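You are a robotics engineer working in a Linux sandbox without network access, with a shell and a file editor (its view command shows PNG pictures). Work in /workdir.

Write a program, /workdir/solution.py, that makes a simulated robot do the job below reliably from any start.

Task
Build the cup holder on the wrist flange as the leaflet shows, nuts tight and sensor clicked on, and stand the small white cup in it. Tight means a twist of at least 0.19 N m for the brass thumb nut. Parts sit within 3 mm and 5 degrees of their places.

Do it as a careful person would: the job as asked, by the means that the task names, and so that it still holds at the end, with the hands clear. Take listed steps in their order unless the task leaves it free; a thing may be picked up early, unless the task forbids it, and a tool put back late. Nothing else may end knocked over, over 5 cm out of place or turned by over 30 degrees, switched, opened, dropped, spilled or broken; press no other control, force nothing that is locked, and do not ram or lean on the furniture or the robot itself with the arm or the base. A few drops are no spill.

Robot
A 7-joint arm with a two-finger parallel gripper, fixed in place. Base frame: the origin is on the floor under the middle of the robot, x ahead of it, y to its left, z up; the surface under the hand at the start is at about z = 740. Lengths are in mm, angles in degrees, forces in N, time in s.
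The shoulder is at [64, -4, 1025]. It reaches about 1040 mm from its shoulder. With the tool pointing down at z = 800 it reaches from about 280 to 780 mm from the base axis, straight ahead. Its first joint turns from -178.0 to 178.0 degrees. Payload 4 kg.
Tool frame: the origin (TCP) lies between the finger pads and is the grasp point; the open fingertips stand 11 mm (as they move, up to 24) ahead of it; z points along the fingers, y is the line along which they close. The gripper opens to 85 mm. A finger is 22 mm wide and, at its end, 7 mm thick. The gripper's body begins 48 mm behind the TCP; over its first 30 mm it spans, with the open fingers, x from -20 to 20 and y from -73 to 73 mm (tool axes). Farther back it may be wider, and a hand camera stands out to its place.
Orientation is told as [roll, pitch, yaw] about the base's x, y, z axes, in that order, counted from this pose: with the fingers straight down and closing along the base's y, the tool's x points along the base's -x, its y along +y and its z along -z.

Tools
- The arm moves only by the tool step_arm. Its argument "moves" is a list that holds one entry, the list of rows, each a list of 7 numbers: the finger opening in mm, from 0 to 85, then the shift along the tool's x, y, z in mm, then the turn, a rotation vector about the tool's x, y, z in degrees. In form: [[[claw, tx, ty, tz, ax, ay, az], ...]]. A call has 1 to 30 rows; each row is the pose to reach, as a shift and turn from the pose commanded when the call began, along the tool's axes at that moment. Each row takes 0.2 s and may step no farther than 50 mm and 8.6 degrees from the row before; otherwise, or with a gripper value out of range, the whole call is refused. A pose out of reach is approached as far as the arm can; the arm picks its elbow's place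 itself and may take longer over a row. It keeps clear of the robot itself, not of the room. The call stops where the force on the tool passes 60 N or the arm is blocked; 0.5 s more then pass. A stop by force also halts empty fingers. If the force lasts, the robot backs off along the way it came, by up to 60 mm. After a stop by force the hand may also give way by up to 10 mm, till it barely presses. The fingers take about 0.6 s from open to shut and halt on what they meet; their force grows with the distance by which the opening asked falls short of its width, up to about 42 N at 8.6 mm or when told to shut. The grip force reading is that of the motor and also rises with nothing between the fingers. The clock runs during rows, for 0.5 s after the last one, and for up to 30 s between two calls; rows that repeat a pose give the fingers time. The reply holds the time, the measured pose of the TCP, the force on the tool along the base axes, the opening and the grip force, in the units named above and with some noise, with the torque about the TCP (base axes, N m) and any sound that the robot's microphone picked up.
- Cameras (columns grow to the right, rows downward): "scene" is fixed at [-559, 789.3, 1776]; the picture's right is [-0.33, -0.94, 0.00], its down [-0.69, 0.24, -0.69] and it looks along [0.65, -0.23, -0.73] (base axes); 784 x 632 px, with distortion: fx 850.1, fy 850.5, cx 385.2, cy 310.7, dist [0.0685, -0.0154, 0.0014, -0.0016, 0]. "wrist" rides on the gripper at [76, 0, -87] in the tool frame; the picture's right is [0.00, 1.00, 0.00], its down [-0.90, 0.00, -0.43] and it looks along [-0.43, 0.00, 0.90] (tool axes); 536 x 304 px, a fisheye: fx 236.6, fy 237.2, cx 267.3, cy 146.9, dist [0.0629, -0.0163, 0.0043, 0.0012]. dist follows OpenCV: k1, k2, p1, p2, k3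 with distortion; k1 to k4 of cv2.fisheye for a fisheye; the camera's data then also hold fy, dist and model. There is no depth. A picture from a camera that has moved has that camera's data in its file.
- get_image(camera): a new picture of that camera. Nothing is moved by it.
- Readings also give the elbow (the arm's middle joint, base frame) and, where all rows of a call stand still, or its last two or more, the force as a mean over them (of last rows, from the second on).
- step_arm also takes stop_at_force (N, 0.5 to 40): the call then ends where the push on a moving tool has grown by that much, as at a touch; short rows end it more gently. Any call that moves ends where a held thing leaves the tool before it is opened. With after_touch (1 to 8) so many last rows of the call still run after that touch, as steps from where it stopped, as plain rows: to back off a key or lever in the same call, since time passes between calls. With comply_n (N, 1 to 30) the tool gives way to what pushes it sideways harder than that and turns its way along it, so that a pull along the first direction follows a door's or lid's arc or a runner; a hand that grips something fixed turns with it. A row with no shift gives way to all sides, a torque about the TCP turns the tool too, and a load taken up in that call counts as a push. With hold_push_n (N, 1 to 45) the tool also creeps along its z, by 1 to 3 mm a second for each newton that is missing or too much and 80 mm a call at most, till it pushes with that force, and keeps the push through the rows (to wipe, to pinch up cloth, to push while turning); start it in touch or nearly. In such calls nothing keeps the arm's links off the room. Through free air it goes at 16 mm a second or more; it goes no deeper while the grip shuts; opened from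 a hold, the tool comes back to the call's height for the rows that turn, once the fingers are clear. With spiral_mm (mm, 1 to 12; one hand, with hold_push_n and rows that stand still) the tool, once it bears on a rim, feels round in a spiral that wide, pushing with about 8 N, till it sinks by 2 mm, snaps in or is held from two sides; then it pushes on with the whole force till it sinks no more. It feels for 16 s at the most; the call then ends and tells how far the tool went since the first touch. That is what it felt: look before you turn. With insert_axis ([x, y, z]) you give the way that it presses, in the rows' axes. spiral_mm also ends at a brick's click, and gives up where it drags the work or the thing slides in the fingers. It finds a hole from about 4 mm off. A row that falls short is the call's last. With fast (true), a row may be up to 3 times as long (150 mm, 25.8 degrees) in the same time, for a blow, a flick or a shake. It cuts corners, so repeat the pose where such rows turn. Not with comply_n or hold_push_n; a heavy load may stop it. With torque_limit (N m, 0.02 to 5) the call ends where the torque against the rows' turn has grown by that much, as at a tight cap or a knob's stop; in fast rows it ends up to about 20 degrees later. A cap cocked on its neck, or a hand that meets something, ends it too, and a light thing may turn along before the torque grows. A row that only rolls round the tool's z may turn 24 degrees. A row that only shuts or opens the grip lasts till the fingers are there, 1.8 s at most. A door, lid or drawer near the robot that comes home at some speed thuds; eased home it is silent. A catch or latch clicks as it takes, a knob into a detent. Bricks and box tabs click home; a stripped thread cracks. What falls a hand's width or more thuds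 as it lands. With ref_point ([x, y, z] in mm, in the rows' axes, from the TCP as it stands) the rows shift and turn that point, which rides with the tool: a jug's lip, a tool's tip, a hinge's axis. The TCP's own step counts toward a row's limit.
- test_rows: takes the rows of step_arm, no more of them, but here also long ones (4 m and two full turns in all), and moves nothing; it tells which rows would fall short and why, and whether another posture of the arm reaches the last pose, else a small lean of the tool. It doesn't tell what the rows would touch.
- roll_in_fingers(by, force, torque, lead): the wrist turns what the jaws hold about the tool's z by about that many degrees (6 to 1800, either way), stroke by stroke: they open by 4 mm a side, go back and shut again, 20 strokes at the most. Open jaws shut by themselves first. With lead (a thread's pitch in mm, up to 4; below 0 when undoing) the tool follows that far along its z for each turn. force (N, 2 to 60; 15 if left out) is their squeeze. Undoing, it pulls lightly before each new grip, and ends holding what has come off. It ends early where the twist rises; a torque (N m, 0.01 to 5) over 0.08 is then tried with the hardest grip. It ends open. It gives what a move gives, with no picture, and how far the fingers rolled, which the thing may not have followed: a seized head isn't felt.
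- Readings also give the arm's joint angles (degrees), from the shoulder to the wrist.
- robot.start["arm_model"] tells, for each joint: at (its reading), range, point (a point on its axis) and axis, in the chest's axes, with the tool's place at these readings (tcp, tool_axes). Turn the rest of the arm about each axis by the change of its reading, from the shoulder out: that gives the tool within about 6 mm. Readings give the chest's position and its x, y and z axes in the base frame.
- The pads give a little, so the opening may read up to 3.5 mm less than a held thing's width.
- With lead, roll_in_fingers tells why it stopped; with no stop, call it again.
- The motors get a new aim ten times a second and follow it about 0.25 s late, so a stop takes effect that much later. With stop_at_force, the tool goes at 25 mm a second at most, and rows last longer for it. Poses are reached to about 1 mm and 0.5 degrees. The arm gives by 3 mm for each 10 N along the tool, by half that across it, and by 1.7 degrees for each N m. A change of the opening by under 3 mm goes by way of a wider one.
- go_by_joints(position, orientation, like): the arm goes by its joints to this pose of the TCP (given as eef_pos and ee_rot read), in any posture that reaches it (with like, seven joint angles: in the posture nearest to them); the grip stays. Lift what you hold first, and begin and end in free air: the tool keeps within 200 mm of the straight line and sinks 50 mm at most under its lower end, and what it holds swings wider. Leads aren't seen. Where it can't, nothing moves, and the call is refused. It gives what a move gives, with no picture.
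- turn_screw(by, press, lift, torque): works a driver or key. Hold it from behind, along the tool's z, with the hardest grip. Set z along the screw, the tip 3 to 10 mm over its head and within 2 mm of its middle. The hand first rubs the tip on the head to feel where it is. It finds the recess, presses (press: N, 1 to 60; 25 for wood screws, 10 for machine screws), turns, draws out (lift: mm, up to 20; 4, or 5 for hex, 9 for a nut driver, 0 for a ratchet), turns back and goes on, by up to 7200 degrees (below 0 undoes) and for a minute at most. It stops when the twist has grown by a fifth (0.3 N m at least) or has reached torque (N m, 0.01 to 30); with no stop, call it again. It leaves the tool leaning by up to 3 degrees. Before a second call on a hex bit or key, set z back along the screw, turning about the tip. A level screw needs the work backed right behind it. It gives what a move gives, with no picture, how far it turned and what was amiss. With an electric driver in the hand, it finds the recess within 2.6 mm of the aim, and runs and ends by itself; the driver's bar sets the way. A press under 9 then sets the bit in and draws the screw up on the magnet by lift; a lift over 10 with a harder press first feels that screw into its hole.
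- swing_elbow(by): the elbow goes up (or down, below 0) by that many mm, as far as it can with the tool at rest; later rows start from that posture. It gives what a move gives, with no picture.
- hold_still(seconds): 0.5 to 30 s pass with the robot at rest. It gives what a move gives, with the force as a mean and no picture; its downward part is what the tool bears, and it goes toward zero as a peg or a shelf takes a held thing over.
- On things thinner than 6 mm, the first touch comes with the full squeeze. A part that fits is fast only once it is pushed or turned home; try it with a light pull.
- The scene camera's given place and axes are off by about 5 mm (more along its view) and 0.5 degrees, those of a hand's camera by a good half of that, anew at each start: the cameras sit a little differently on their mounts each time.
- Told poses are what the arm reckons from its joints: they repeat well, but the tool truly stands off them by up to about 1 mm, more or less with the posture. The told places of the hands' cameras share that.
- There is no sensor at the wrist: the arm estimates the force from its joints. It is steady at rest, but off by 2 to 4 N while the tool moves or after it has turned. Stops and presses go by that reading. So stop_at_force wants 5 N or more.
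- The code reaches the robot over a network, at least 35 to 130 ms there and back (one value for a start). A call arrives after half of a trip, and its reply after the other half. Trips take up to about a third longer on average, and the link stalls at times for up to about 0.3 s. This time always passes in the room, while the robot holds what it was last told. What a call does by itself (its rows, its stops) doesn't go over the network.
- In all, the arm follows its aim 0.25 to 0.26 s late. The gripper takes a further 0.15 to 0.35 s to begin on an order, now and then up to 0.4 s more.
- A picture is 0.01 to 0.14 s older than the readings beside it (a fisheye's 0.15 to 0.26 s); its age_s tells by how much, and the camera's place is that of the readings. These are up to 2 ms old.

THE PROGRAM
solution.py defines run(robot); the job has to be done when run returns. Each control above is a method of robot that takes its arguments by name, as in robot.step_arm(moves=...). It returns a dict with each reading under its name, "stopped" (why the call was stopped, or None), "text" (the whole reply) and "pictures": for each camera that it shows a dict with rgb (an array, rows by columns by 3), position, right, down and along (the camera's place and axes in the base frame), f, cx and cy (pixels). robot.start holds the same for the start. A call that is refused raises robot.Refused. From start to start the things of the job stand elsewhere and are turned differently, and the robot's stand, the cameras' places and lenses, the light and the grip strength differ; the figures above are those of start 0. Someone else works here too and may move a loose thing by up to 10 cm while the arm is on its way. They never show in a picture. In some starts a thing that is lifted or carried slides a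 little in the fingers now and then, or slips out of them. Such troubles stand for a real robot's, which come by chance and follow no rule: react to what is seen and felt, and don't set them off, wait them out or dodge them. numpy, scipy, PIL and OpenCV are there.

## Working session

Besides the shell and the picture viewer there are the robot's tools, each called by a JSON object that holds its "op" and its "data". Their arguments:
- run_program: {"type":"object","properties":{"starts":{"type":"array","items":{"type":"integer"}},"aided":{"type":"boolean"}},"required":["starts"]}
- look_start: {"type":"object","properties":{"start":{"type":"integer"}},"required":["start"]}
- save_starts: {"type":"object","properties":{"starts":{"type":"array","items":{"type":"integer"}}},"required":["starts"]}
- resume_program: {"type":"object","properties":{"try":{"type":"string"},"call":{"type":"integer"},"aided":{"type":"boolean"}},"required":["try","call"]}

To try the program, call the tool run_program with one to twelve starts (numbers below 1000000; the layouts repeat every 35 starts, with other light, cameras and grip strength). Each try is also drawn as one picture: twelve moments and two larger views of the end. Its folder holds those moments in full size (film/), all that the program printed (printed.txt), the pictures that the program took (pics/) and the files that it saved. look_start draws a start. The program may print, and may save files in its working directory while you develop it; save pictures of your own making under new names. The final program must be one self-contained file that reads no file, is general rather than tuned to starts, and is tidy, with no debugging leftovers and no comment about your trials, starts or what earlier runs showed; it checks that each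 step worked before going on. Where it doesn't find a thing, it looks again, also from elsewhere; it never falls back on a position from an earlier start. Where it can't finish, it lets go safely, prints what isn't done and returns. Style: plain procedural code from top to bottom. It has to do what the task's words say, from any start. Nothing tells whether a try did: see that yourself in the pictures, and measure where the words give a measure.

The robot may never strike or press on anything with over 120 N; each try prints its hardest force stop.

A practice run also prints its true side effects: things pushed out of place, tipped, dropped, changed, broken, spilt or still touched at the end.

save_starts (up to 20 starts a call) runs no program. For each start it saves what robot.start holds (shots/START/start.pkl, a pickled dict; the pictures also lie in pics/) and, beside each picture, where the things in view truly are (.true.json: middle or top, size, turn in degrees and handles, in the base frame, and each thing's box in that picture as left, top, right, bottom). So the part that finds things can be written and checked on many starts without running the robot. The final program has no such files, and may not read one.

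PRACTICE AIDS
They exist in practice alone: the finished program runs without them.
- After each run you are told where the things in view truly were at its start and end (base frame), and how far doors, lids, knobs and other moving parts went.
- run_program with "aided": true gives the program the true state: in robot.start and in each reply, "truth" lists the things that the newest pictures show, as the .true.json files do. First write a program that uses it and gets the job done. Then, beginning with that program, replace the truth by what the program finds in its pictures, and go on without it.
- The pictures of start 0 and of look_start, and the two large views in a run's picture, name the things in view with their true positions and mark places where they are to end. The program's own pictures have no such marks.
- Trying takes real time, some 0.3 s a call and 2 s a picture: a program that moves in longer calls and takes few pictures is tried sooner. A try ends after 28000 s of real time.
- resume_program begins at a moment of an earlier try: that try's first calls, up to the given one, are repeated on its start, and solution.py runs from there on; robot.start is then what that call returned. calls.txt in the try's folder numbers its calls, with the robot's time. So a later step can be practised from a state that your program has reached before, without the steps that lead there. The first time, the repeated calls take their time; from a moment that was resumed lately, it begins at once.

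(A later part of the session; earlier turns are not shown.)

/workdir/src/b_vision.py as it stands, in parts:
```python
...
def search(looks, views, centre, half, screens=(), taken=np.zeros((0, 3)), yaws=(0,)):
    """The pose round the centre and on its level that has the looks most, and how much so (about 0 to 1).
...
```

```bash
cd /workdir && for s in 101 7 27 3; do echo "=== $s"; grep -n -E "roll_on|rolled|tighten" runs/021_start$s/out.txt | cut -c1-420 | head -40; done
```

```text
=== 101
266:#     install>tighten>roll_on 286.5 [686.1, 205.6, 876.4] [-0.1, -0.7, 24.5] F [-4.7, 2.9, 0.9] Tz 0.23 w 37.8 0.1 j [30, -26, 79, -162] ['fingers rolled: 920.0', 'strokes: 6']  
267:# rolled None [(-81.0, 855.0)]
268:#     install>tighten>roll_on 358.9 [685.5, 205.4, 873.7] [-0.5, -0.6, 24.2] F [-2.9, 4.6, 0.4] Tz 0.27 w 37.8 0.1 j [31, -26, 78, -162] ['fingers rolled: 900.0', 'strokes: 6']  
269:# rolled None [(100.0, 852.0)]
270:#     install>tighten>roll_on 399.1 [685.4, 205.2, 872.0] [-0.7, 0.1, 46.7] F [-3.5, 2.5, 0.5] Tz 0.11 w 36.8 0.0 j [26, -22, 78, -141] ['fingers rolled: 320.0', 'strokes: 4', 'stopped: it turns too hard, or the strokes slip, at about 0.27 N m'] it turns too hard, or the strokes slip, at about 0.27 N m 
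271:# rolled it turns too hard, or the strokes slip, at about 0.27 N m [(100.0, 851.0)]
273:#     tighten>travel>follow 404.6 [685.9, 205.7, 917.1] [-0.2, 0.3, -156.4] F [-0.3, 0.7, -0.1] Tz -0.2 w 40.0 0.1 j [-3, 2, 83, 5]   
274:#     tighten>travel>follow 406.7 [685.6, 206.0, 916.7] [-0.2, -0.1, -101.5] F [-0.4, 1.1, -0.7] Tz 0.11 w 40.0 0.1 j [-13, 10, 84, 56]   
275:#     tighten>move>follow 407.6 [686.0, 205.5, 889.1] [-0.2, -0.1, -101.6] F [-1.3, 2.0, 0.6] Tz 0.2 w 40.0 0.2 j [-12, 11, 80, 56]   
276:#     tighten>feel>follow 409.6 [686.0, 205.8, 872.3] [-0.2, -0.1, -101.5] F [0.5, -0.1, 0.7] Tz -0.01 w 40.0 0.0 j [-12, 11, 78, 56]   
277:#     install>tighten>grip 410.9 [685.9, 205.9, 872.6] [-0.2, -0.1, -101.5] F [1.0, 0.1, 0.4] Tz -0.03 w 25.0 21.7 j [-12, 11, 78, 56]   
278:#     install>tighten>follow 413.1 [685.8, 205.5, 872.6] [-0.1, 0.0, -161.3] F [1.8, -4.5, -0.7] Tz 0.07 w 24.3 21.9 j [-1, 1, 77, 0]   
279:#     install>tighten>grip 414.2 [685.5, 206.1, 873.3] [-0.1, 0.0, -161.4] F [1.4, -2.7, -0.9] Tz -0.1 w 33.6 0.0 j [-1, 1, 77, 0]   
280:#     install>tighten>roll_on 458.9 [685.3, 205.1, 873.5] [-0.2, -0.1, -160.1] F [1.7, -2.0, 0.5] Tz -0.07 w 37.8 0.1 j [-2, 2, 77, 1] ['fingers rolled: 360.0', 'strokes: 6']  
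281:# rolled None [(96.0, 851.0)]
282:#     install>tighten>roll_on 537.8 [685.4, 205.2, 872.3] [0.0, -0.6, -167.2] F [0.6, -1.9, -0.3] Tz -0.15 w 36.8 0.1 j [-1, 1, 78, -6] ['fingers rolled: 727.0', 'strokes: 8', 'stopped: the twist at the wrist rose to the torque asked for'] the twist at the wrist rose to the torque asked for 
283:# rolled the twist at the wrist rose to the torque asked for [(92.0, 851.0)]
285:#     tighten>travel>follow 541.9 [685.7, 205.6, 916.4] [0.0, 0.3, -101.7] F [0.2, -1.8, 0.4] Tz 0.0 w 39.7 0.0 j [-13, 11, 83, 56]   
286:#     tighten>move>follow 542.6 [685.2, 206.5, 889.8] [0.1, -0.2, -101.8] F [0.7, -0.6, -0.1] Tz -0.07 w 39.7 0.1 j [-13, 11, 80, 55]   
287:#     tighten>feel>follow 544.6 [685.6, 205.6, 872.3] [0.1, -0.2, -101.8] F [-1.3, 0.0, 1.7] Tz -0.11 w 39.7 0.1 j [-13, 11, 77, 55]   
288:#     install>tighten>grip 545.9 [685.8, 205.4, 873.2] [0.1, -0.2, -101.3] F [-1.3, -0.1, 1.4] Tz -0.26 w 24.3 22.1 j [-13, 11, 77, 56]   
289:#     install>tighten>follow 548.1 [686.1, 205.3, 872.7] [-0.2, 0.2, -161.3] F [0.6, -1.7, -0.1] Tz -0.12 w 24.3 21.7 j [-1, 1, 76, 0]   
290:#     install>tighten>grip 549.4 [686.2, 205.3, 872.7] [-0.3, -0.1, -161.3] F [0.2, -1.8, -0.1] Tz -0.08 w 34.6 0.1 j [-1, 1, 77, 0]   
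291:#     install>tighten>roll_on 587.0 [685.4, 205.1, 872.7] [0.0, -0.5, -161.2] F [0.7, -0.3, -1.0] Tz -0.12 w 37.8 0.1 j [-2, 2, 78, 0] ['fingers rolled: 360.0', 'strokes: 4']  
292:# rolled None [(90.0, 851.0)]
293:#     install>tighten>roll_on 651.0 [686.2, 205.6, 872.1] [0.3, 0.6, 29.5] F [-4.0, 2.7, 0.5] Tz 0.02 w 37.1 0.0 j [29, -25, 81, -158] ['fingers rolled: 711.0', 'strokes: 6']  
294:# rolled None [(88.0, 851.0)]
295:#     install>tighten>roll_on 721.1 [685.8, 205.3, 871.9] [0.1, 0.4, 30.2] F [-3.3, 3.7, 0.1] Tz 0.03 w 38.1 0.1 j [28, -24, 80, -157] ['fingers rolled: 540.0', 'strokes: 6']  
296:# rolled None [(86.0, 851.0)]
297:#     install>tighten>roll_on 786.7 [685.2, 204.9, 872.0] [-0.2, 0.2, 31.0] F [-3.8, 2.3, -1.6] Tz 0.17 w 38.1 0.1 j [29, -24, 79, -156] ['fingers rolled: 720.0', 'strokes: 5']  
298:# rolled None [(84.0, 851.0)]
299:#     install>tighten>roll_on 862.3 [685.5, 205.2, 871.9] [-0.1, 0.7, 54.9] F [-2.4, 2.1, 1.3] Tz -0.02 w 38.1 0.1 j [24, -20, 79, -134] ['fingers rolled: 680.0', 'strokes: 6', 'stopped: it turns too hard, or the strokes slip, at about 0.28 N m'] it turns too hard, or the strokes slip, at about 0.28 N m 
300:# rolled it turns too hard, or the strokes slip, at about 0.28 N m [(82.0, 851.0)]
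302:#     tighten>travel>follow 868.4 [685.3, 205.2, 916.8] [-0.2, -0.1, -148.5] F [0.3, -1.8, 0.2] Tz 0.04 w 39.7 0.0 j [-4, 3, 84, 12]   
303:#     tighten>travel>follow 870.3 [685.9, 205.8, 917.5] [0.1, 0.1, -101.7] F [-0.5, 1.1, 0.4] Tz -0.05 w 39.7 0.0 j [-12, 10, 83, 56]   
304:#     tighten>move>follow 871.2 [686.0, 206.3, 889.0] [0.1, 0.1, -101.8] F [-0.9, -0.8, -0.5] Tz -0.18 w 39.7 0.1 j [-12, 10, 79, 55]   
305:#     tighten>feel>follow 873.1 [685.8, 205.7, 873.0] [0.1, 0.1, -101.8] F [0.3, 0.1, 0.1] Tz 0.23 w 39.7 0.0 j [-12, 11, 77, 55]   
306:#     install>tighten>grip 874.5 [685.7, 205.7, 873.0] [0.0, 0.1, -101.8] F [-0.7, -0.1, 1.7] Tz 0.26 w 25.0 21.7 j [-12, 11, 77, 55]   
307:#     install>tighten>follow 877.4 [686.0, 205.5, 872.8] [0.1, 0.1, -161.7] F [2.3, -2.0, 0.5] Tz 0.14 w 25.0 22.2 j [-1, 1, 76, 0]   
308:#     install>tighten>grip 879.5 [686.3, 205.8, 873.5] [0.1, 0.1, -161.7] F [1.8, -1.0, 0.5] Tz -0.03 w 33.9 0.0 j [-1, 1, 77, 0]   
=== 7
355:#     install>tighten>roll_on 429.5 [437.0, 452.6, 875.1] [-0.4, -2.4, 44.4] F [0.5, 0.0, 0.9] Tz -0.18 w 37.6 0.0 j [36, -29, 66, -166] ['fingers rolled: 900.0', 'strokes: 6']  
356:# rolled None [(-31.0, 855.0)]
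357:#     install>tighten>roll_on 501.6 [436.8, 452.7, 870.7] [-0.7, -2.6, 43.6] F [0.5, 2.5, 0.4] Tz -0.13 w 37.2 0.0 j [35, -28, 64, -168] ['fingers rolled: 900.0', 'strokes: 6']  
358:# rolled None [(148.0, 852.0)]
359:#     install>tighten>roll_on 553.6 [437.4, 452.7, 869.5] [-0.7, 2.9, -169.5] F [1.1, 0.8, 0.1] Tz 0.02 w 36.8 0.1 j [-1, 2, 60, -41] ['fingers rolled: 367.0', 'strokes: 5', 'stopped: the twist at the wrist rose to the torque asked for'] the twist at the wrist rose to the torque asked for 
360:# rolled the twist at the wrist rose to the torque asked for [(129.0, 851.0)]
362:#     tighten>travel>follow 558.8 [438.4, 453.5, 916.7] [-0.1, 0.2, -69.0] F [0.7, 0.4, 0.5] Tz -0.02 w 40.0 0.1 j [-25, 19, 73, 49]   
363:#     tighten>move>follow 559.7 [438.1, 453.6, 889.8] [-0.2, -0.1, -69.5] F [1.8, -0.1, 1.0] Tz 0.04 w 40.0 0.0 j [-25, 19, 70, 48]   
364:#     tighten>feel>follow 561.7 [438.2, 452.6, 872.9] [-0.2, -0.2, -69.5] F [-0.6, 2.2, 2.9] Tz -0.06 w 40.0 0.0 j [-24, 20, 68, 48]   
365:#     install>tighten>grip 563.1 [437.7, 452.8, 873.0] [0.0, 0.3, -69.4] F [-2.5, 1.9, 1.7] Tz 0.02 w 24.4 20.8 j [-24, 20, 67, 48]   
366:#     install>tighten>follow 565.4 [438.4, 454.0, 872.7] [-0.1, 0.1, -129.1] F [-1.2, 1.9, -0.4] Tz 0.14 w 24.4 20.3 j [-10, 8, 65, -4]   
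367:#     install>tighten>grip 566.8 [438.2, 452.9, 872.9] [-0.1, 0.2, -129.2] F [-0.9, 0.3, -0.2] Tz -0.06 w 34.4 0.0 j [-10, 8, 65, -4]   
368:#     install>tighten>roll_on 593.2 [437.7, 453.3, 872.9] [-0.1, -0.1, 50.8] F [-1.7, 1.5, 0.9] Tz -0.08 w 37.6 0.0 j [33, -26, 69, -162] ['fingers rolled: 360.0', 'strokes: 3']  
369:# rolled None [(127.0, 851.0)]
370:#     install>tighten>roll_on 634.9 [437.5, 453.1, 873.1] [0.0, 0.1, 161.4] F [0.0, 1.1, -1.6] Tz 0.08 w 36.8 0.0 j [6, -5, 65, -66] ['fingers rolled: 238.0', 'strokes: 4', 'stopped: the twist at the wrist rose to the torque asked for'] the twist at the wrist rose to the torque asked for 
371:# rolled the twist at the wrist rose to the torque asked for [(126.0, 851.0)]
373:#     tighten>travel>follow 640.9 [438.3, 453.1, 916.6] [0.1, 0.0, -69.4] F [-0.8, 1.5, 0.2] Tz 0.02 w 40.0 0.0 j [-24, 18, 73, 49]   
374:#     tighten>move>follow 641.8 [437.8, 453.5, 889.9] [0.2, 0.0, -69.5] F [-0.9, 1.7, -0.6] Tz 0.03 w 40.0 0.1 j [-24, 19, 69, 48]   
375:#     tighten>feel>follow 643.9 [438.3, 453.4, 872.8] [0.2, 0.0, -69.5] F [0.7, -0.8, 1.9] Tz -0.08 w 40.0 0.0 j [-23, 19, 67, 48]   
376:#     install>tighten>grip 645.5 [437.7, 453.2, 872.9] [0.1, 0.0, -69.5] F [-1.1, -1.0, 2.1] Tz -0.04 w 24.0 21.2 j [-24, 19, 67, 48]   
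377:#     install>tighten>follow 647.8 [438.3, 453.7, 872.6] [0.0, -0.2, -129.6] F [-0.6, -1.4, 0.7] Tz -0.03 w 24.0 20.3 j [-9, 7, 66, -4]   
378:#     install>tighten>grip 649.2 [438.3, 453.7, 872.7] [0.0, -0.2, -129.6] F [0.6, -0.7, 0.6] Tz -0.08 w 34.4 0.0 j [-9, 7, 66, -4]   
379:#     install>tighten>roll_on 674.0 [437.0, 452.5, 872.7] [0.0, 0.2, 50.9] F [-0.3, 0.1, 2.9] Tz -0.17 w 37.6 0.0 j [33, -26, 69, -162] ['fingers rolled: 360.0', 'strokes: 3']  
380:# rolled None [(124.0, 851.0)]
381:#     install>tighten>roll_on 742.8 [437.2, 452.8, 872.6] [0.0, 0.4, 50.6] F [1.6, 0.4, 2.7] Tz -0.16 w 37.6 0.0 j [32, -26, 69, -163] ['fingers rolled: 720.0', 'strokes: 5']  
382:# rolled None [(122.0, 851.0)]
383:#     install>tighten>roll_on 811.8 [437.5, 452.9, 872.4] [0.1, 0.2, 99.0] F [1.5, -0.9, 0.2] Tz 0.0 w 38.0 0.0 j [21, -16, 67, -120] ['fingers rolled: 492.0', 'strokes: 7']  
384:# rolled None [(120.0, 851.0)]
385:#     install>tighten>roll_on 890.6 [437.8, 453.0, 872.7] [-0.2, -0.3, 95.9] F [0.2, -0.1, 0.0] Tz -0.15 w 38.0 0.0 j [21, -17, 66, -123] ['fingers rolled: 502.0', 'strokes: 9', 'stopped: it turns too hard, or the strokes slip, at about 0.29 N m'] it turns too hard, or the strokes slip, at about 0.29 N m 
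386:# rolled it turns too hard, or the strokes slip, at about 0.29 N m [(119.0, 851.0)]
388:#     tighten>travel>follow 896.9 [438.1, 453.3, 916.1] [-0.2, -0.4, -108.1] F [1.2, -0.5, -1.8] Tz -0.15 w 40.0 0.1 j [-15, 11, 73, 15]   
389:#     tighten>travel>follow 898.8 [438.1, 453.5, 917.0] [0.0, 0.0, -69.2] F [1.1, -1.3, 0.9] Tz 0.0 w 40.0 0.0 j [-24, 18, 73, 49]   
390:#     tighten>move>follow 899.6 [438.7, 453.6, 889.0] [0.0, -0.1, -69.2] F [0.7, 0.9, -0.2] Tz -0.09 w 40.0 0.1 j [-24, 19, 69, 49]   
391:#     tighten>feel>follow 901.6 [437.8, 453.2, 872.1] [-0.1, 0.0, -69.2] F [-0.6, -1.1, 2.6] Tz -0.06 w 40.0 0.0 j [-24, 19, 67, 48]   
392:#     install>tighten>grip 903.3 [437.6, 453.4, 873.7] [-0.2, 0.0, -69.8] F [-0.3, -1.3, 2.0] Tz 0.03 w 24.8 20.7 j [-23, 19, 67, 48]   
393:#     install>tighten>follow 905.5 [438.1, 453.5, 872.9] [-0.2, 0.0, -129.4] F [-0.7, -0.6, 0.2] Tz -0.03 w 24.8 21.0 j [-9, 7, 65, -4]   
394:#     install>tighten>grip 907.0 [438.1, 453.5, 872.9] [-0.2, 0.0, -129.4] F [-0.8, -0.5, -0.3] Tz 0.01 w 34.0 0.0 j [-9, 7, 65, -4]   
395:#     install>tighten>roll_on 943.1 [437.3, 452.6, 872.4] [-0.1, -0.3, 51.4] F [-0.9, 0.3, 1.1] Tz -0.04 w 38.0 0.1 j [33, -26, 68, -161] ['fingers rolled: 360.0', 'strokes: 5']  
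396:# rolled None [(118.0, 851.0)]
397:#     install>tighten>roll_on 1012.3 [437.2, 452.7, 871.4] [-0.1, -0.3, 51.3] F [0.6, -0.5, 0.7] Tz 0.02 w 38.0 0.0 j [32, -26, 68, -162] ['fingers rolled: 720.0', 'strokes: 5']  
=== 27
542:#     install>tighten>roll_on 532.3 [332.3, 558.6, 874.5] [0.5, 0.2, 64.1] F [1.2, 1.1, 0.3] Tz 0.1 w 37.2 0.1 j [28, -23, 73, -166] ['fingers rolled: 880.0', 'strokes: 6']  
543:# rolled None [(106.0, 855.0)]
544:#     install>tighten>roll_on 604.2 [332.3, 559.6, 870.8] [0.2, -0.1, 73.8] F [1.5, 2.4, 1.3] Tz 0.05 w 37.2 0.0 j [25, -21, 72, -158] ['fingers rolled: 890.0', 'strokes: 6']  
545:# rolled None [(-61.0, 853.0)]
546:#     install>tighten>roll_on 665.6 [332.1, 558.6, 869.2] [-0.2, -1.1, -169.2] F [0.3, -0.4, 0.9] Tz 0.2 w 36.1 0.0 j [-1, 0, 70, -53] ['fingers rolled: 480.0', 'strokes: 6']  
547:# rolled None [(-128.0, 851.0)]
548:#     install>tighten>roll_on 734.7 [332.2, 558.6, 869.1] [-0.3, -1.9, 179.8] F [0.7, 1.1, 0.5] Tz 0.1 w 37.2 0.0 j [1, -2, 70, -62] ['fingers rolled: 537.0', 'strokes: 7']  
549:# rolled None [(-137.0, 851.0)]
550:#     install>tighten>roll_on 790.3 [332.8, 558.6, 869.2] [0.2, -1.6, 171.5] F [0.6, 0.0, 0.9] Tz 0.05 w 37.2 0.0 j [3, -4, 71, -70] ['fingers rolled: 180.0', 'strokes: 8', 'stopped: the twist at the wrist rose to the torque asked for'] the twist at the wrist rose to the torque asked for 
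551:# rolled the twist at the wrist rose to the torque asked for [(-140.0, 851.0)]
553:#     tighten>travel>follow 796.0 [333.1, 558.2, 917.6] [0.1, 0.1, -55.6] F [1.1, 0.5, 1.8] Tz 0.23 w 40.3 0.0 j [-25, 20, 78, 50]   
554:#     tighten>move>follow 796.8 [333.0, 559.1, 889.4] [0.2, 0.0, -55.6] F [1.3, 1.2, 1.4] Tz 0.2 w 40.3 0.1 j [-25, 20, 74, 49]   
555:#     tighten>feel>follow 798.8 [331.9, 558.4, 872.8] [0.1, 0.1, -55.6] F [0.6, 0.1, 0.7] Tz 0.07 w 39.9 0.0 j [-24, 20, 72, 49]   
556:#     install>tighten>grip 800.2 [332.4, 558.7, 872.7] [-0.1, 0.2, -55.7] F [1.4, 2.1, 0.0] Tz -0.08 w 24.7 28.6 j [-24, 20, 72, 49]   
557:#     install>tighten>follow 802.4 [332.1, 558.2, 872.3] [-0.3, 0.0, -115.5] F [-0.6, -0.6, 0.4] Tz -0.04 w 24.7 28.2 j [-11, 9, 70, -4]   
558:#     install>tighten>grip 803.8 [332.1, 558.2, 872.4] [-0.3, 0.0, -115.5] F [-0.7, -1.1, 0.2] Tz -0.1 w 33.8 0.0 j [-11, 9, 70, -4]   
559:#     install>tighten>roll_on 863.7 [333.2, 557.8, 870.1] [-0.2, -0.3, -45.8] F [1.2, -1.3, -0.5] Tz 0.01 w 37.6 0.1 j [-26, 22, 72, 58] ['fingers rolled: 249.0', 'strokes: 7', 'stopped: the twist at the wrist rose to the torque asked for'] the twist at the wrist rose to the torque asked for 
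560:# rolled the twist at the wrist rose to the torque asked for [(-141.0, 851.0)]
591:#     install>tighten>roll_on 948.4 [289.9, 516.2, 874.5] [0.4, 0.0, 54.5] F [2.3, 0.4, -0.2] Tz -0.06 w 37.2 0.1 j [33, -26, 66, -173] ['fingers rolled: 890.0', 'strokes: 6']  
592:# rolled None [(-50.0, 855.0)]
593:#     install>tighten>roll_on 1021.0 [289.2, 516.2, 870.0] [0.2, -0.3, 54.3] F [1.5, 0.3, -0.9] Tz 0.08 w 37.2 0.1 j [32, -25, 64, -173] ['fingers rolled: 900.0', 'strokes: 6']  
594:# rolled None [(130.0, 852.0)]
595:#     install>tighten>roll_on 1112.2 [290.3, 516.3, 872.6] [0.4, 0.8, -19.7] F [1.4, -1.0, -0.8] Tz 0.12 w 56.2 0.0 j [-39, 30, 66, 73] ['fingers rolled: 612.0', 'strokes: 9', 'stopped: the twist at the wrist rose to the torque asked for'] the twist at the wrist rose to the torque asked for 
596:# rolled the twist at the wrist rose to the torque asked for [(89.0, 851.0)]
598:#     install>tighten>travel 1115.0 [289.5, 515.9, 916.6] [0.4, 0.8, -19.8] F [2.0, 0.3, 0.2] Tz 0.02 w 40.3 0.0 j [-12, 8, 68, 89] ['out of reach, approached as far as the arm can: row 1']  
599:#     tighten>travel>follow 1116.9 [290.8, 516.3, 917.1] [0.0, 0.0, -53.5] F [1.1, 1.0, 0.8] Tz -0.08 w 40.3 0.0 j [-4, 3, 68, 59]   
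600:#     tighten>move>follow 1117.7 [290.2, 516.3, 890.0] [0.0, 0.0, -53.5] F [0.6, 0.0, -0.4] Tz -0.19 w 40.3 0.0 j [-4, 3, 64, 58]   
601:#     tighten>feel>follow 1119.7 [289.8, 515.8, 872.9] [-0.1, 0.0, -53.5] F [0.0, -0.6, 0.9] Tz 0.03 w 40.3 0.0 j [-4, 3, 62, 58]   
602:#     install>tighten>grip 1121.2 [289.7, 515.7, 872.8] [-0.1, 0.0, -53.4] F [0.0, -0.7, 0.5] Tz 0.14 w 24.7 28.0 j [-4, 3, 62, 58]   
603:#     install>tighten>follow 1123.4 [290.0, 516.5, 872.6] [-0.3, 0.1, -113.0] F [-1.8, 2.0, 1.0] Tz 0.2 w 24.7 29.4 j [11, -9, 62, 8]   
604:#     install>tighten>grip 1124.8 [290.2, 515.5, 872.7] [0.0, -0.3, -113.6] F [-1.0, 1.2, 0.9] Tz 0.25 w 33.4 0.1 j [11, -9, 62, 7]   
605:#     install>tighten>roll_on 1169.7 [288.7, 514.0, 872.0] [-0.3, -0.4, 60.6] F [-0.3, 0.1, 0.6] Tz 0.25 w 38.0 0.1 j [34, -26, 65, -166] ['fingers rolled: 360.0', 'strokes: 6']  
606:# rolled None [(86.0, 851.0)]
607:#     install>tighten>roll_on 1239.8 [289.9, 514.8, 872.0] [0.7, -0.2, -79.4] F [0.6, 0.1, 1.1] Tz 0.18 w 37.2 0.2 j [-21, 17, 63, 22] ['fingers rolled: 315.0', 'strokes: 7']  
608:# rolled None [(84.0, 851.0)]
609:#     install>tighten>roll_on 1251.5 [289.9, 513.1, 871.3] [0.7, -0.1, -85.8] F [0.1, 0.7, 1.2] Tz 0.04 w 37.2 0.1 j [-19, 16, 62, 17] ['fingers rolled: 2.0', 'strokes: 2', 'stopped: the twist at the wrist rose to the torque asked for'] the twist at the wrist rose to the torque asked for 
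610:# rolled the twist at the wrist rose to the torque asked for [(84.0, 851.0)]
612:#     tighten>travel>follow 1254.8 [290.6, 516.2, 917.0] [-0.1, -0.2, -53.9] F [1.0, 0.7, 0.7] Tz 0.12 w 40.3 0.1 j [-28, 20, 71, 46]   
613:#     tighten>move>follow 1255.7 [290.2, 516.1, 888.3] [-0.1, -0.2, -53.5] F [1.7, 0.4, 0.6] Tz 0.31 w 40.3 0.1 j [-28, 21, 67, 46]   
614:#     tighten>feel>follow 1257.7 [289.8, 516.3, 873.2] [-0.1, -0.2, -53.5] F [-0.3, 0.3, 0.5] Tz -0.1 w 40.3 0.1 j [-27, 22, 65, 45]   
=== 3
356:#     install>tighten>roll_on 381.9 [261.8, 558.5, 877.2] [-0.2, -0.6, 65.2] F [-1.6, -0.6, -0.8] Tz 0.12 w 37.1 0.0 j [31, -24, 69, -169] ['fingers rolled: 880.0', 'strokes: 6']  
357:# rolled None [(141.0, 855.0)]
358:#     install>tighten>roll_on 453.8 [261.2, 558.2, 874.8] [-1.0, -0.6, 65.0] F [-0.9, -0.4, -0.3] Tz -0.05 w 37.1 0.1 j [30, -23, 68, -170] ['fingers rolled: 900.0', 'strokes: 6']  
359:# rolled None [(-40.0, 853.0)]
360:#     install>tighten>roll_on 504.0 [261.4, 558.5, 874.6] [1.0, 0.1, -97.0] F [-2.2, -0.8, -1.1] Tz 0.13 w 37.1 0.0 j [-18, 16, 66, 3] ['fingers rolled: 399.0', 'strokes: 5', 'stopped: the twist at the wrist rose to the torque asked for'] the twist at the wrist rose to the torque asked for 
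361:# rolled the twist at the wrist rose to the torque asked for [(-82.0, 851.0)]
363:#     tighten>travel>follow 507.1 [262.1, 558.5, 917.7] [0.0, -0.3, -49.5] F [-0.1, -2.2, -0.4] Tz -0.06 w 40.5 0.0 j [-29, 22, 75, 47]   
364:#     tighten>move>follow 508.0 [262.2, 559.0, 889.0] [0.1, -0.1, -49.6] F [-1.0, -1.6, -1.4] Tz -0.15 w 40.5 0.1 j [-29, 23, 71, 46]   
365:#     tighten>feel>follow 510.0 [262.5, 558.4, 873.1] [0.1, -0.1, -49.6] F [0.1, 2.6, 0.7] Tz 0.08 w 40.5 0.1 j [-28, 23, 68, 45]   
366:#     install>tighten>grip 511.4 [262.2, 558.2, 873.4] [0.1, -0.1, -49.6] F [-0.5, 2.2, 0.4] Tz -0.06 w 24.8 42.7 j [-29, 23, 68, 46]   
367:#     install>tighten>follow 513.6 [262.0, 558.9, 873.2] [-0.2, 0.0, -108.9] F [0.4, 2.7, 0.7] Tz 0.69 w 24.5 42.4 j [-15, 12, 66, -6]   
368:#     install>tighten>grip 515.0 [262.0, 558.9, 873.3] [-0.2, 0.1, -109.5] F [0.2, 2.6, 0.5] Tz 0.34 w 34.3 0.1 j [-14, 12, 66, -7]   
369:#     install>tighten>roll_on 557.9 [261.9, 558.7, 872.5] [-0.1, -0.4, 6.9] F [-0.9, -1.3, -1.3] Tz 0.02 w 36.4 0.0 j [-40, 34, 71, 96] ['fingers rolled: 240.0', 'strokes: 5', 'stopped: the twist at the wrist rose to the torque asked for'] the twist at the wrist rose to the torque asked for 
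370:# rolled the twist at the wrist rose to the torque asked for [(-94.0, 851.0)]
403:#     install>tighten>roll_on 648.8 [219.7, 516.0, 876.3] [0.4, -0.7, 54.9] F [-2.4, 2.1, -1.4] Tz 0.08 w 37.1 0.0 j [39, -30, 63, -175] ['fingers rolled: 890.0', 'strokes: 6']  
404:# rolled None [(-82.0, 855.0)]
405:#     install>tighten>roll_on 721.1 [219.1, 516.2, 875.5] [-0.5, -0.8, 54.6] F [-2.3, 0.0, -0.4] Tz 0.11 w 37.1 0.1 j [40, -30, 63, -176] ['fingers rolled: 900.0', 'strokes: 6']  
406:# rolled None [(100.0, 852.0)]
407:#     install>tighten>roll_on 771.6 [219.3, 515.9, 875.0] [0.0, 0.8, -106.4] F [-1.9, 0.1, -0.5] Tz 0.17 w 36.4 0.1 j [-13, 10, 58, -7] ['fingers rolled: 398.0', 'strokes: 5', 'stopped: the twist at the wrist rose to the torque asked for'] the twist at the wrist rose to the torque asked for 
408:# rolled the twist at the wrist rose to the torque asked for [(58.0, 851.0)]
410:#     tighten>travel>follow 775.5 [220.5, 516.1, 917.0] [0.1, 0.0, -46.6] F [-1.7, 1.6, -2.0] Tz 0.05 w 40.5 0.0 j [-29, 20, 67, 46]   
411:#     tighten>move>follow 776.5 [219.6, 516.0, 889.2] [0.2, 0.0, -46.7] F [-2.2, 0.7, -0.9] Tz 0.13 w 40.5 0.1 j [-28, 21, 63, 45]   
412:#     tighten>feel>follow 778.5 [219.5, 516.1, 872.8] [0.1, 0.0, -46.7] F [0.9, 0.2, 0.1] Tz -0.1 w 40.5 0.1 j [-28, 22, 61, 44]   
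413:#     install>tighten>grip 779.9 [219.6, 515.9, 873.0] [0.2, 0.0, -46.7] F [-0.1, -2.0, 2.2] Tz -0.04 w 24.1 42.6 j [-28, 22, 61, 44]   
414:#     install>tighten>follow 782.2 [219.4, 516.7, 872.6] [-0.1, -0.1, -106.5] F [-0.1, 1.0, 0.3] Tz 0.03 w 24.8 43.0 j [-13, 10, 59, -6]   
415:#     install>tighten>grip 783.6 [220.0, 516.5, 872.9] [-0.1, -0.2, -106.6] F [1.9, 0.5, 0.2] Tz -0.08 w 34.3 0.1 j [-13, 10, 60, -6]   
416:#     install>tighten>roll_on 795.6 [219.6, 516.5, 872.6] [-0.1, -0.2, -117.7] F [3.1, -1.1, 0.4] Tz -0.14 w 37.1 0.0 j [-10, 8, 59, -16] ['fingers rolled: 2.0', 'strokes: 2', 'stopped: the twist at the wrist rose to the torque asked for'] the twist at the wrist rose to the torque asked for 
417:# rolled the twist at the wrist rose to the torque asked for [(50.0, 851.0)]
```

```bash
cd /workdir && cat > t50.py <<'E'
import glob,re
for d in sorted(glob.glob('runs/0*')):
    try: L=open(d+'/out.txt').read().split('\n')
    except: continue
    out='';g=''
    for i,l in enumerate(L):
        if 'tighten>grip' in l and ' w 2' in l: g=l.split(' w ')[1].split()[1]; out+=' [H%s]'%g
        if l.startswith('# rolled'):
            m=re.search(r"fingers rolled: ([\d.]+)', 'strokes: (\d+)",L[i-1])
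            k='-' if 'None' in l else 'T' if 'asked' in l else 'S'+''.join(re.findall(r'([\d.]+) N m',l)) if 'N m' in l else '?'+l[8:60]
            y=re.findall(r'\((-?[\d.]+), ([\d.]+)\)',l)
            out+=' %s%s(%s)'%(k,' '+m.group(1)[:-2] if m else '', '%s,%s'%(y[0][0][:-2],y[0][1][1:-2]) if y else '')
        if l.startswith('# on seat') and 'nut' in l: out+=' ||\n     '
    if out: print(d[5:],out[:700])
E
python t50.py; ls runs/021_start3; tail -30 runs/021_start3/printed.txt
```

```text
014_start0  [H41.7] [H41.6]
017_start12  - 900(179,55) - 900(0,52) T 373(-29,51) ||
      - 910(-82,55) - 900(100,52) T 373(80,51) T 21(75,51) ||
     
017_start19  - 900(-90,55) - 900(90,52) T 469(68,51) ||
      - 910(-159,55) - 900(21,52) S0.26 320(15,51) ||
     
017_start28  - 880(110,55) - 720(110,53) T 579(-118,51) ||
      - 890(130,55) - 900(-50,52) T 398(-95,51) T 198(-104,51) T 2(-106,51) ||
     
017_start3  - 880(142,55) - 900(-40,52) T 373(-81,51) ||
      - 890(-81,55) - 900(99,52) T 399(55,51) ||
     
017_start31  - 920(-80,55) - 900(100,52) T 425(99,51) ||
      - 930(28,55) - 900(-150,52) T 320(-148,51) - 630(-154,51) - 570(-156,51) T 194(-157,51) T 195(-159,51) ||
     
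017_start8  - 910(65,55) - 720(65,53) T 517(-123,51) ||
      - 910(64,55) - 900(-115,52) T 373(-138,51) ||
     
020_start2  - 900(90,55) - 890(-80,52) T 373(-114,51) [H37.0] T 13(-121,51) ||
      - 900(149,55) - 900(-30,52) T 383(-63,51) [H36.8] T 284(-70,51) ||
     
021_start100  - 900(-90,55) - 900(90,52) T 373(66,51) [H30.8] T 2(65,51) ||
      - 910(52,55) - 900(-129,52) T 337(-135,51) [H30.7] T 2(-142,51) ||
     
021_start101  - 920(-81,55) - 900(100,52) S0.27 320(100,51) [H21.7] - 360(96,51) T 727(92,51) [H22.1] - 360(90,51) - 711(88,51) - 540(86,51) - 720(84,51) S0.28 680(82,51) [H21.7] - 360(82,51) - 720(80,51) [H21.7] - 360(80,51) - 890(78,51) T 418(78,51) [H22.2] - 360(77,51) T 408(77,51) [H21.8] - 360(76,51) S0.28 408(76,51) [H22.2] S0.29 228(75,51) ||
      - 930(31,55) - 900(-150,52) S0.28 360(-136,51) [H21.5] - 360(-139,51) - 720(-143,51) T 418(-145,51) [H21.7] - 360(-147,51) S0.29 238(-148,51) [H21.6] - 360(-149,51) T 564(-150,51) [H21.7] - 360(-151,51) - 429(-152,51) T 382(-153,51) [H21.8] - 360(-154,51) [H21.4] - 360(-154,51) - 466(-155,51) T 224(-155,51) [H22.2] S0.29 251(-156,51) ||
     
021_start102  - 880(-121,55) - 720(-127,53) T 552(17,51) [H33.6] T 2(12,51) ||
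      - 890(-91,55) - 900(96,53) T 399(49,51) [H33.5] T 1(46,51) ||
     
021_start15  - 870(110,55) - 730(100,53) T 579(-127,51) [H30.7] T 50(-130,51) ||
      - 890(10,55) - 720(10,53) T 553(155,51) [H30.4] T 1(152,51) ||
     
021_start17  - 900(-103,55) - 900(79,52) T 373(52,51) [H41.1] T 1(42,51) ||
      - 910(140,55) - 900(-40,52) T 373(-62,51) [H41.4] T 231(-68,51) ||
     
021_start27  - 880(106,55) - 890(-61,53) - 480(-128,51) - 537(-137,51) T 180(-140,51) [H28.6] T 249(-141,51) ||
      - 890(-50,55) - 900(130,52) T 612(89,51) [H28.0] - 360(86,51) - 315(84,51) T 2(84,51) [H28.6] T 30(84,51) ||
     
021_start28  - 880(109,55) - 900(-71,53) T 399(-118,51) [H41.2] T 17(-123,51) ||
      - 890(131,55) - 900(-49,52) T 373(-91,51) [H40.5] T 84(-95,51) ||
     
021_start3  - 880(141,55) - 900(-40,53) T 399(-82,51) [H42.7] T 240(-94,51) ||
      - 890(-82,55) - 900(100,52) T 398(58,51) [H42.6] T 2(50,51) ||
     
021_start7  - 900(-31,55) - 900(148,52) T 367(129,51) [H20.8] - 360(127,51) T 238(126,51) [H21.2] - 360(124,51) - 720(122,51) - 492(120,51) S0.29 502(119,51) [H20.7] - 360(118,51) - 720(117,51) - 720(115,51) [H20.9] - 360(114,51) - 462(114,51) - 602(113,51) - 382(112,51) - 370(111,51) T 116(111,51) [H20.7] - 360(111,51) - 596(110,51) T 137(110,51) [H20.7] - 360(110,51) - 540(109,51) [H20.6] - 360(109,51) S0.28 500(108,51) [H21.1] - 360(108,51) T 203(108,51) [H20.3] - 360(107,51) - 500(107,51) - 760(106,51) - 720(106,51) - 720(106,51) T 430(105,51) [H20.4] - 360(105,51) T 289(105,51) [H20.4] T 289(105,51) ||
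      - 910(141,55) - 900(-39,52) S0.28 367(-48,51) [H20.9] T 209(-50,51) ||
     
calls.txt
film
film.png
out.txt
pics
printed.txt
solution.py
views.pkl
Trying again: the pin has shifted in the fingers
Trying again: the pin has shifted in the fingers
Trying again: the spacer slipped out of the fingers
Trying again: the arm slipped out of the fingers
The cup holder is built and the cup stands in it.
```

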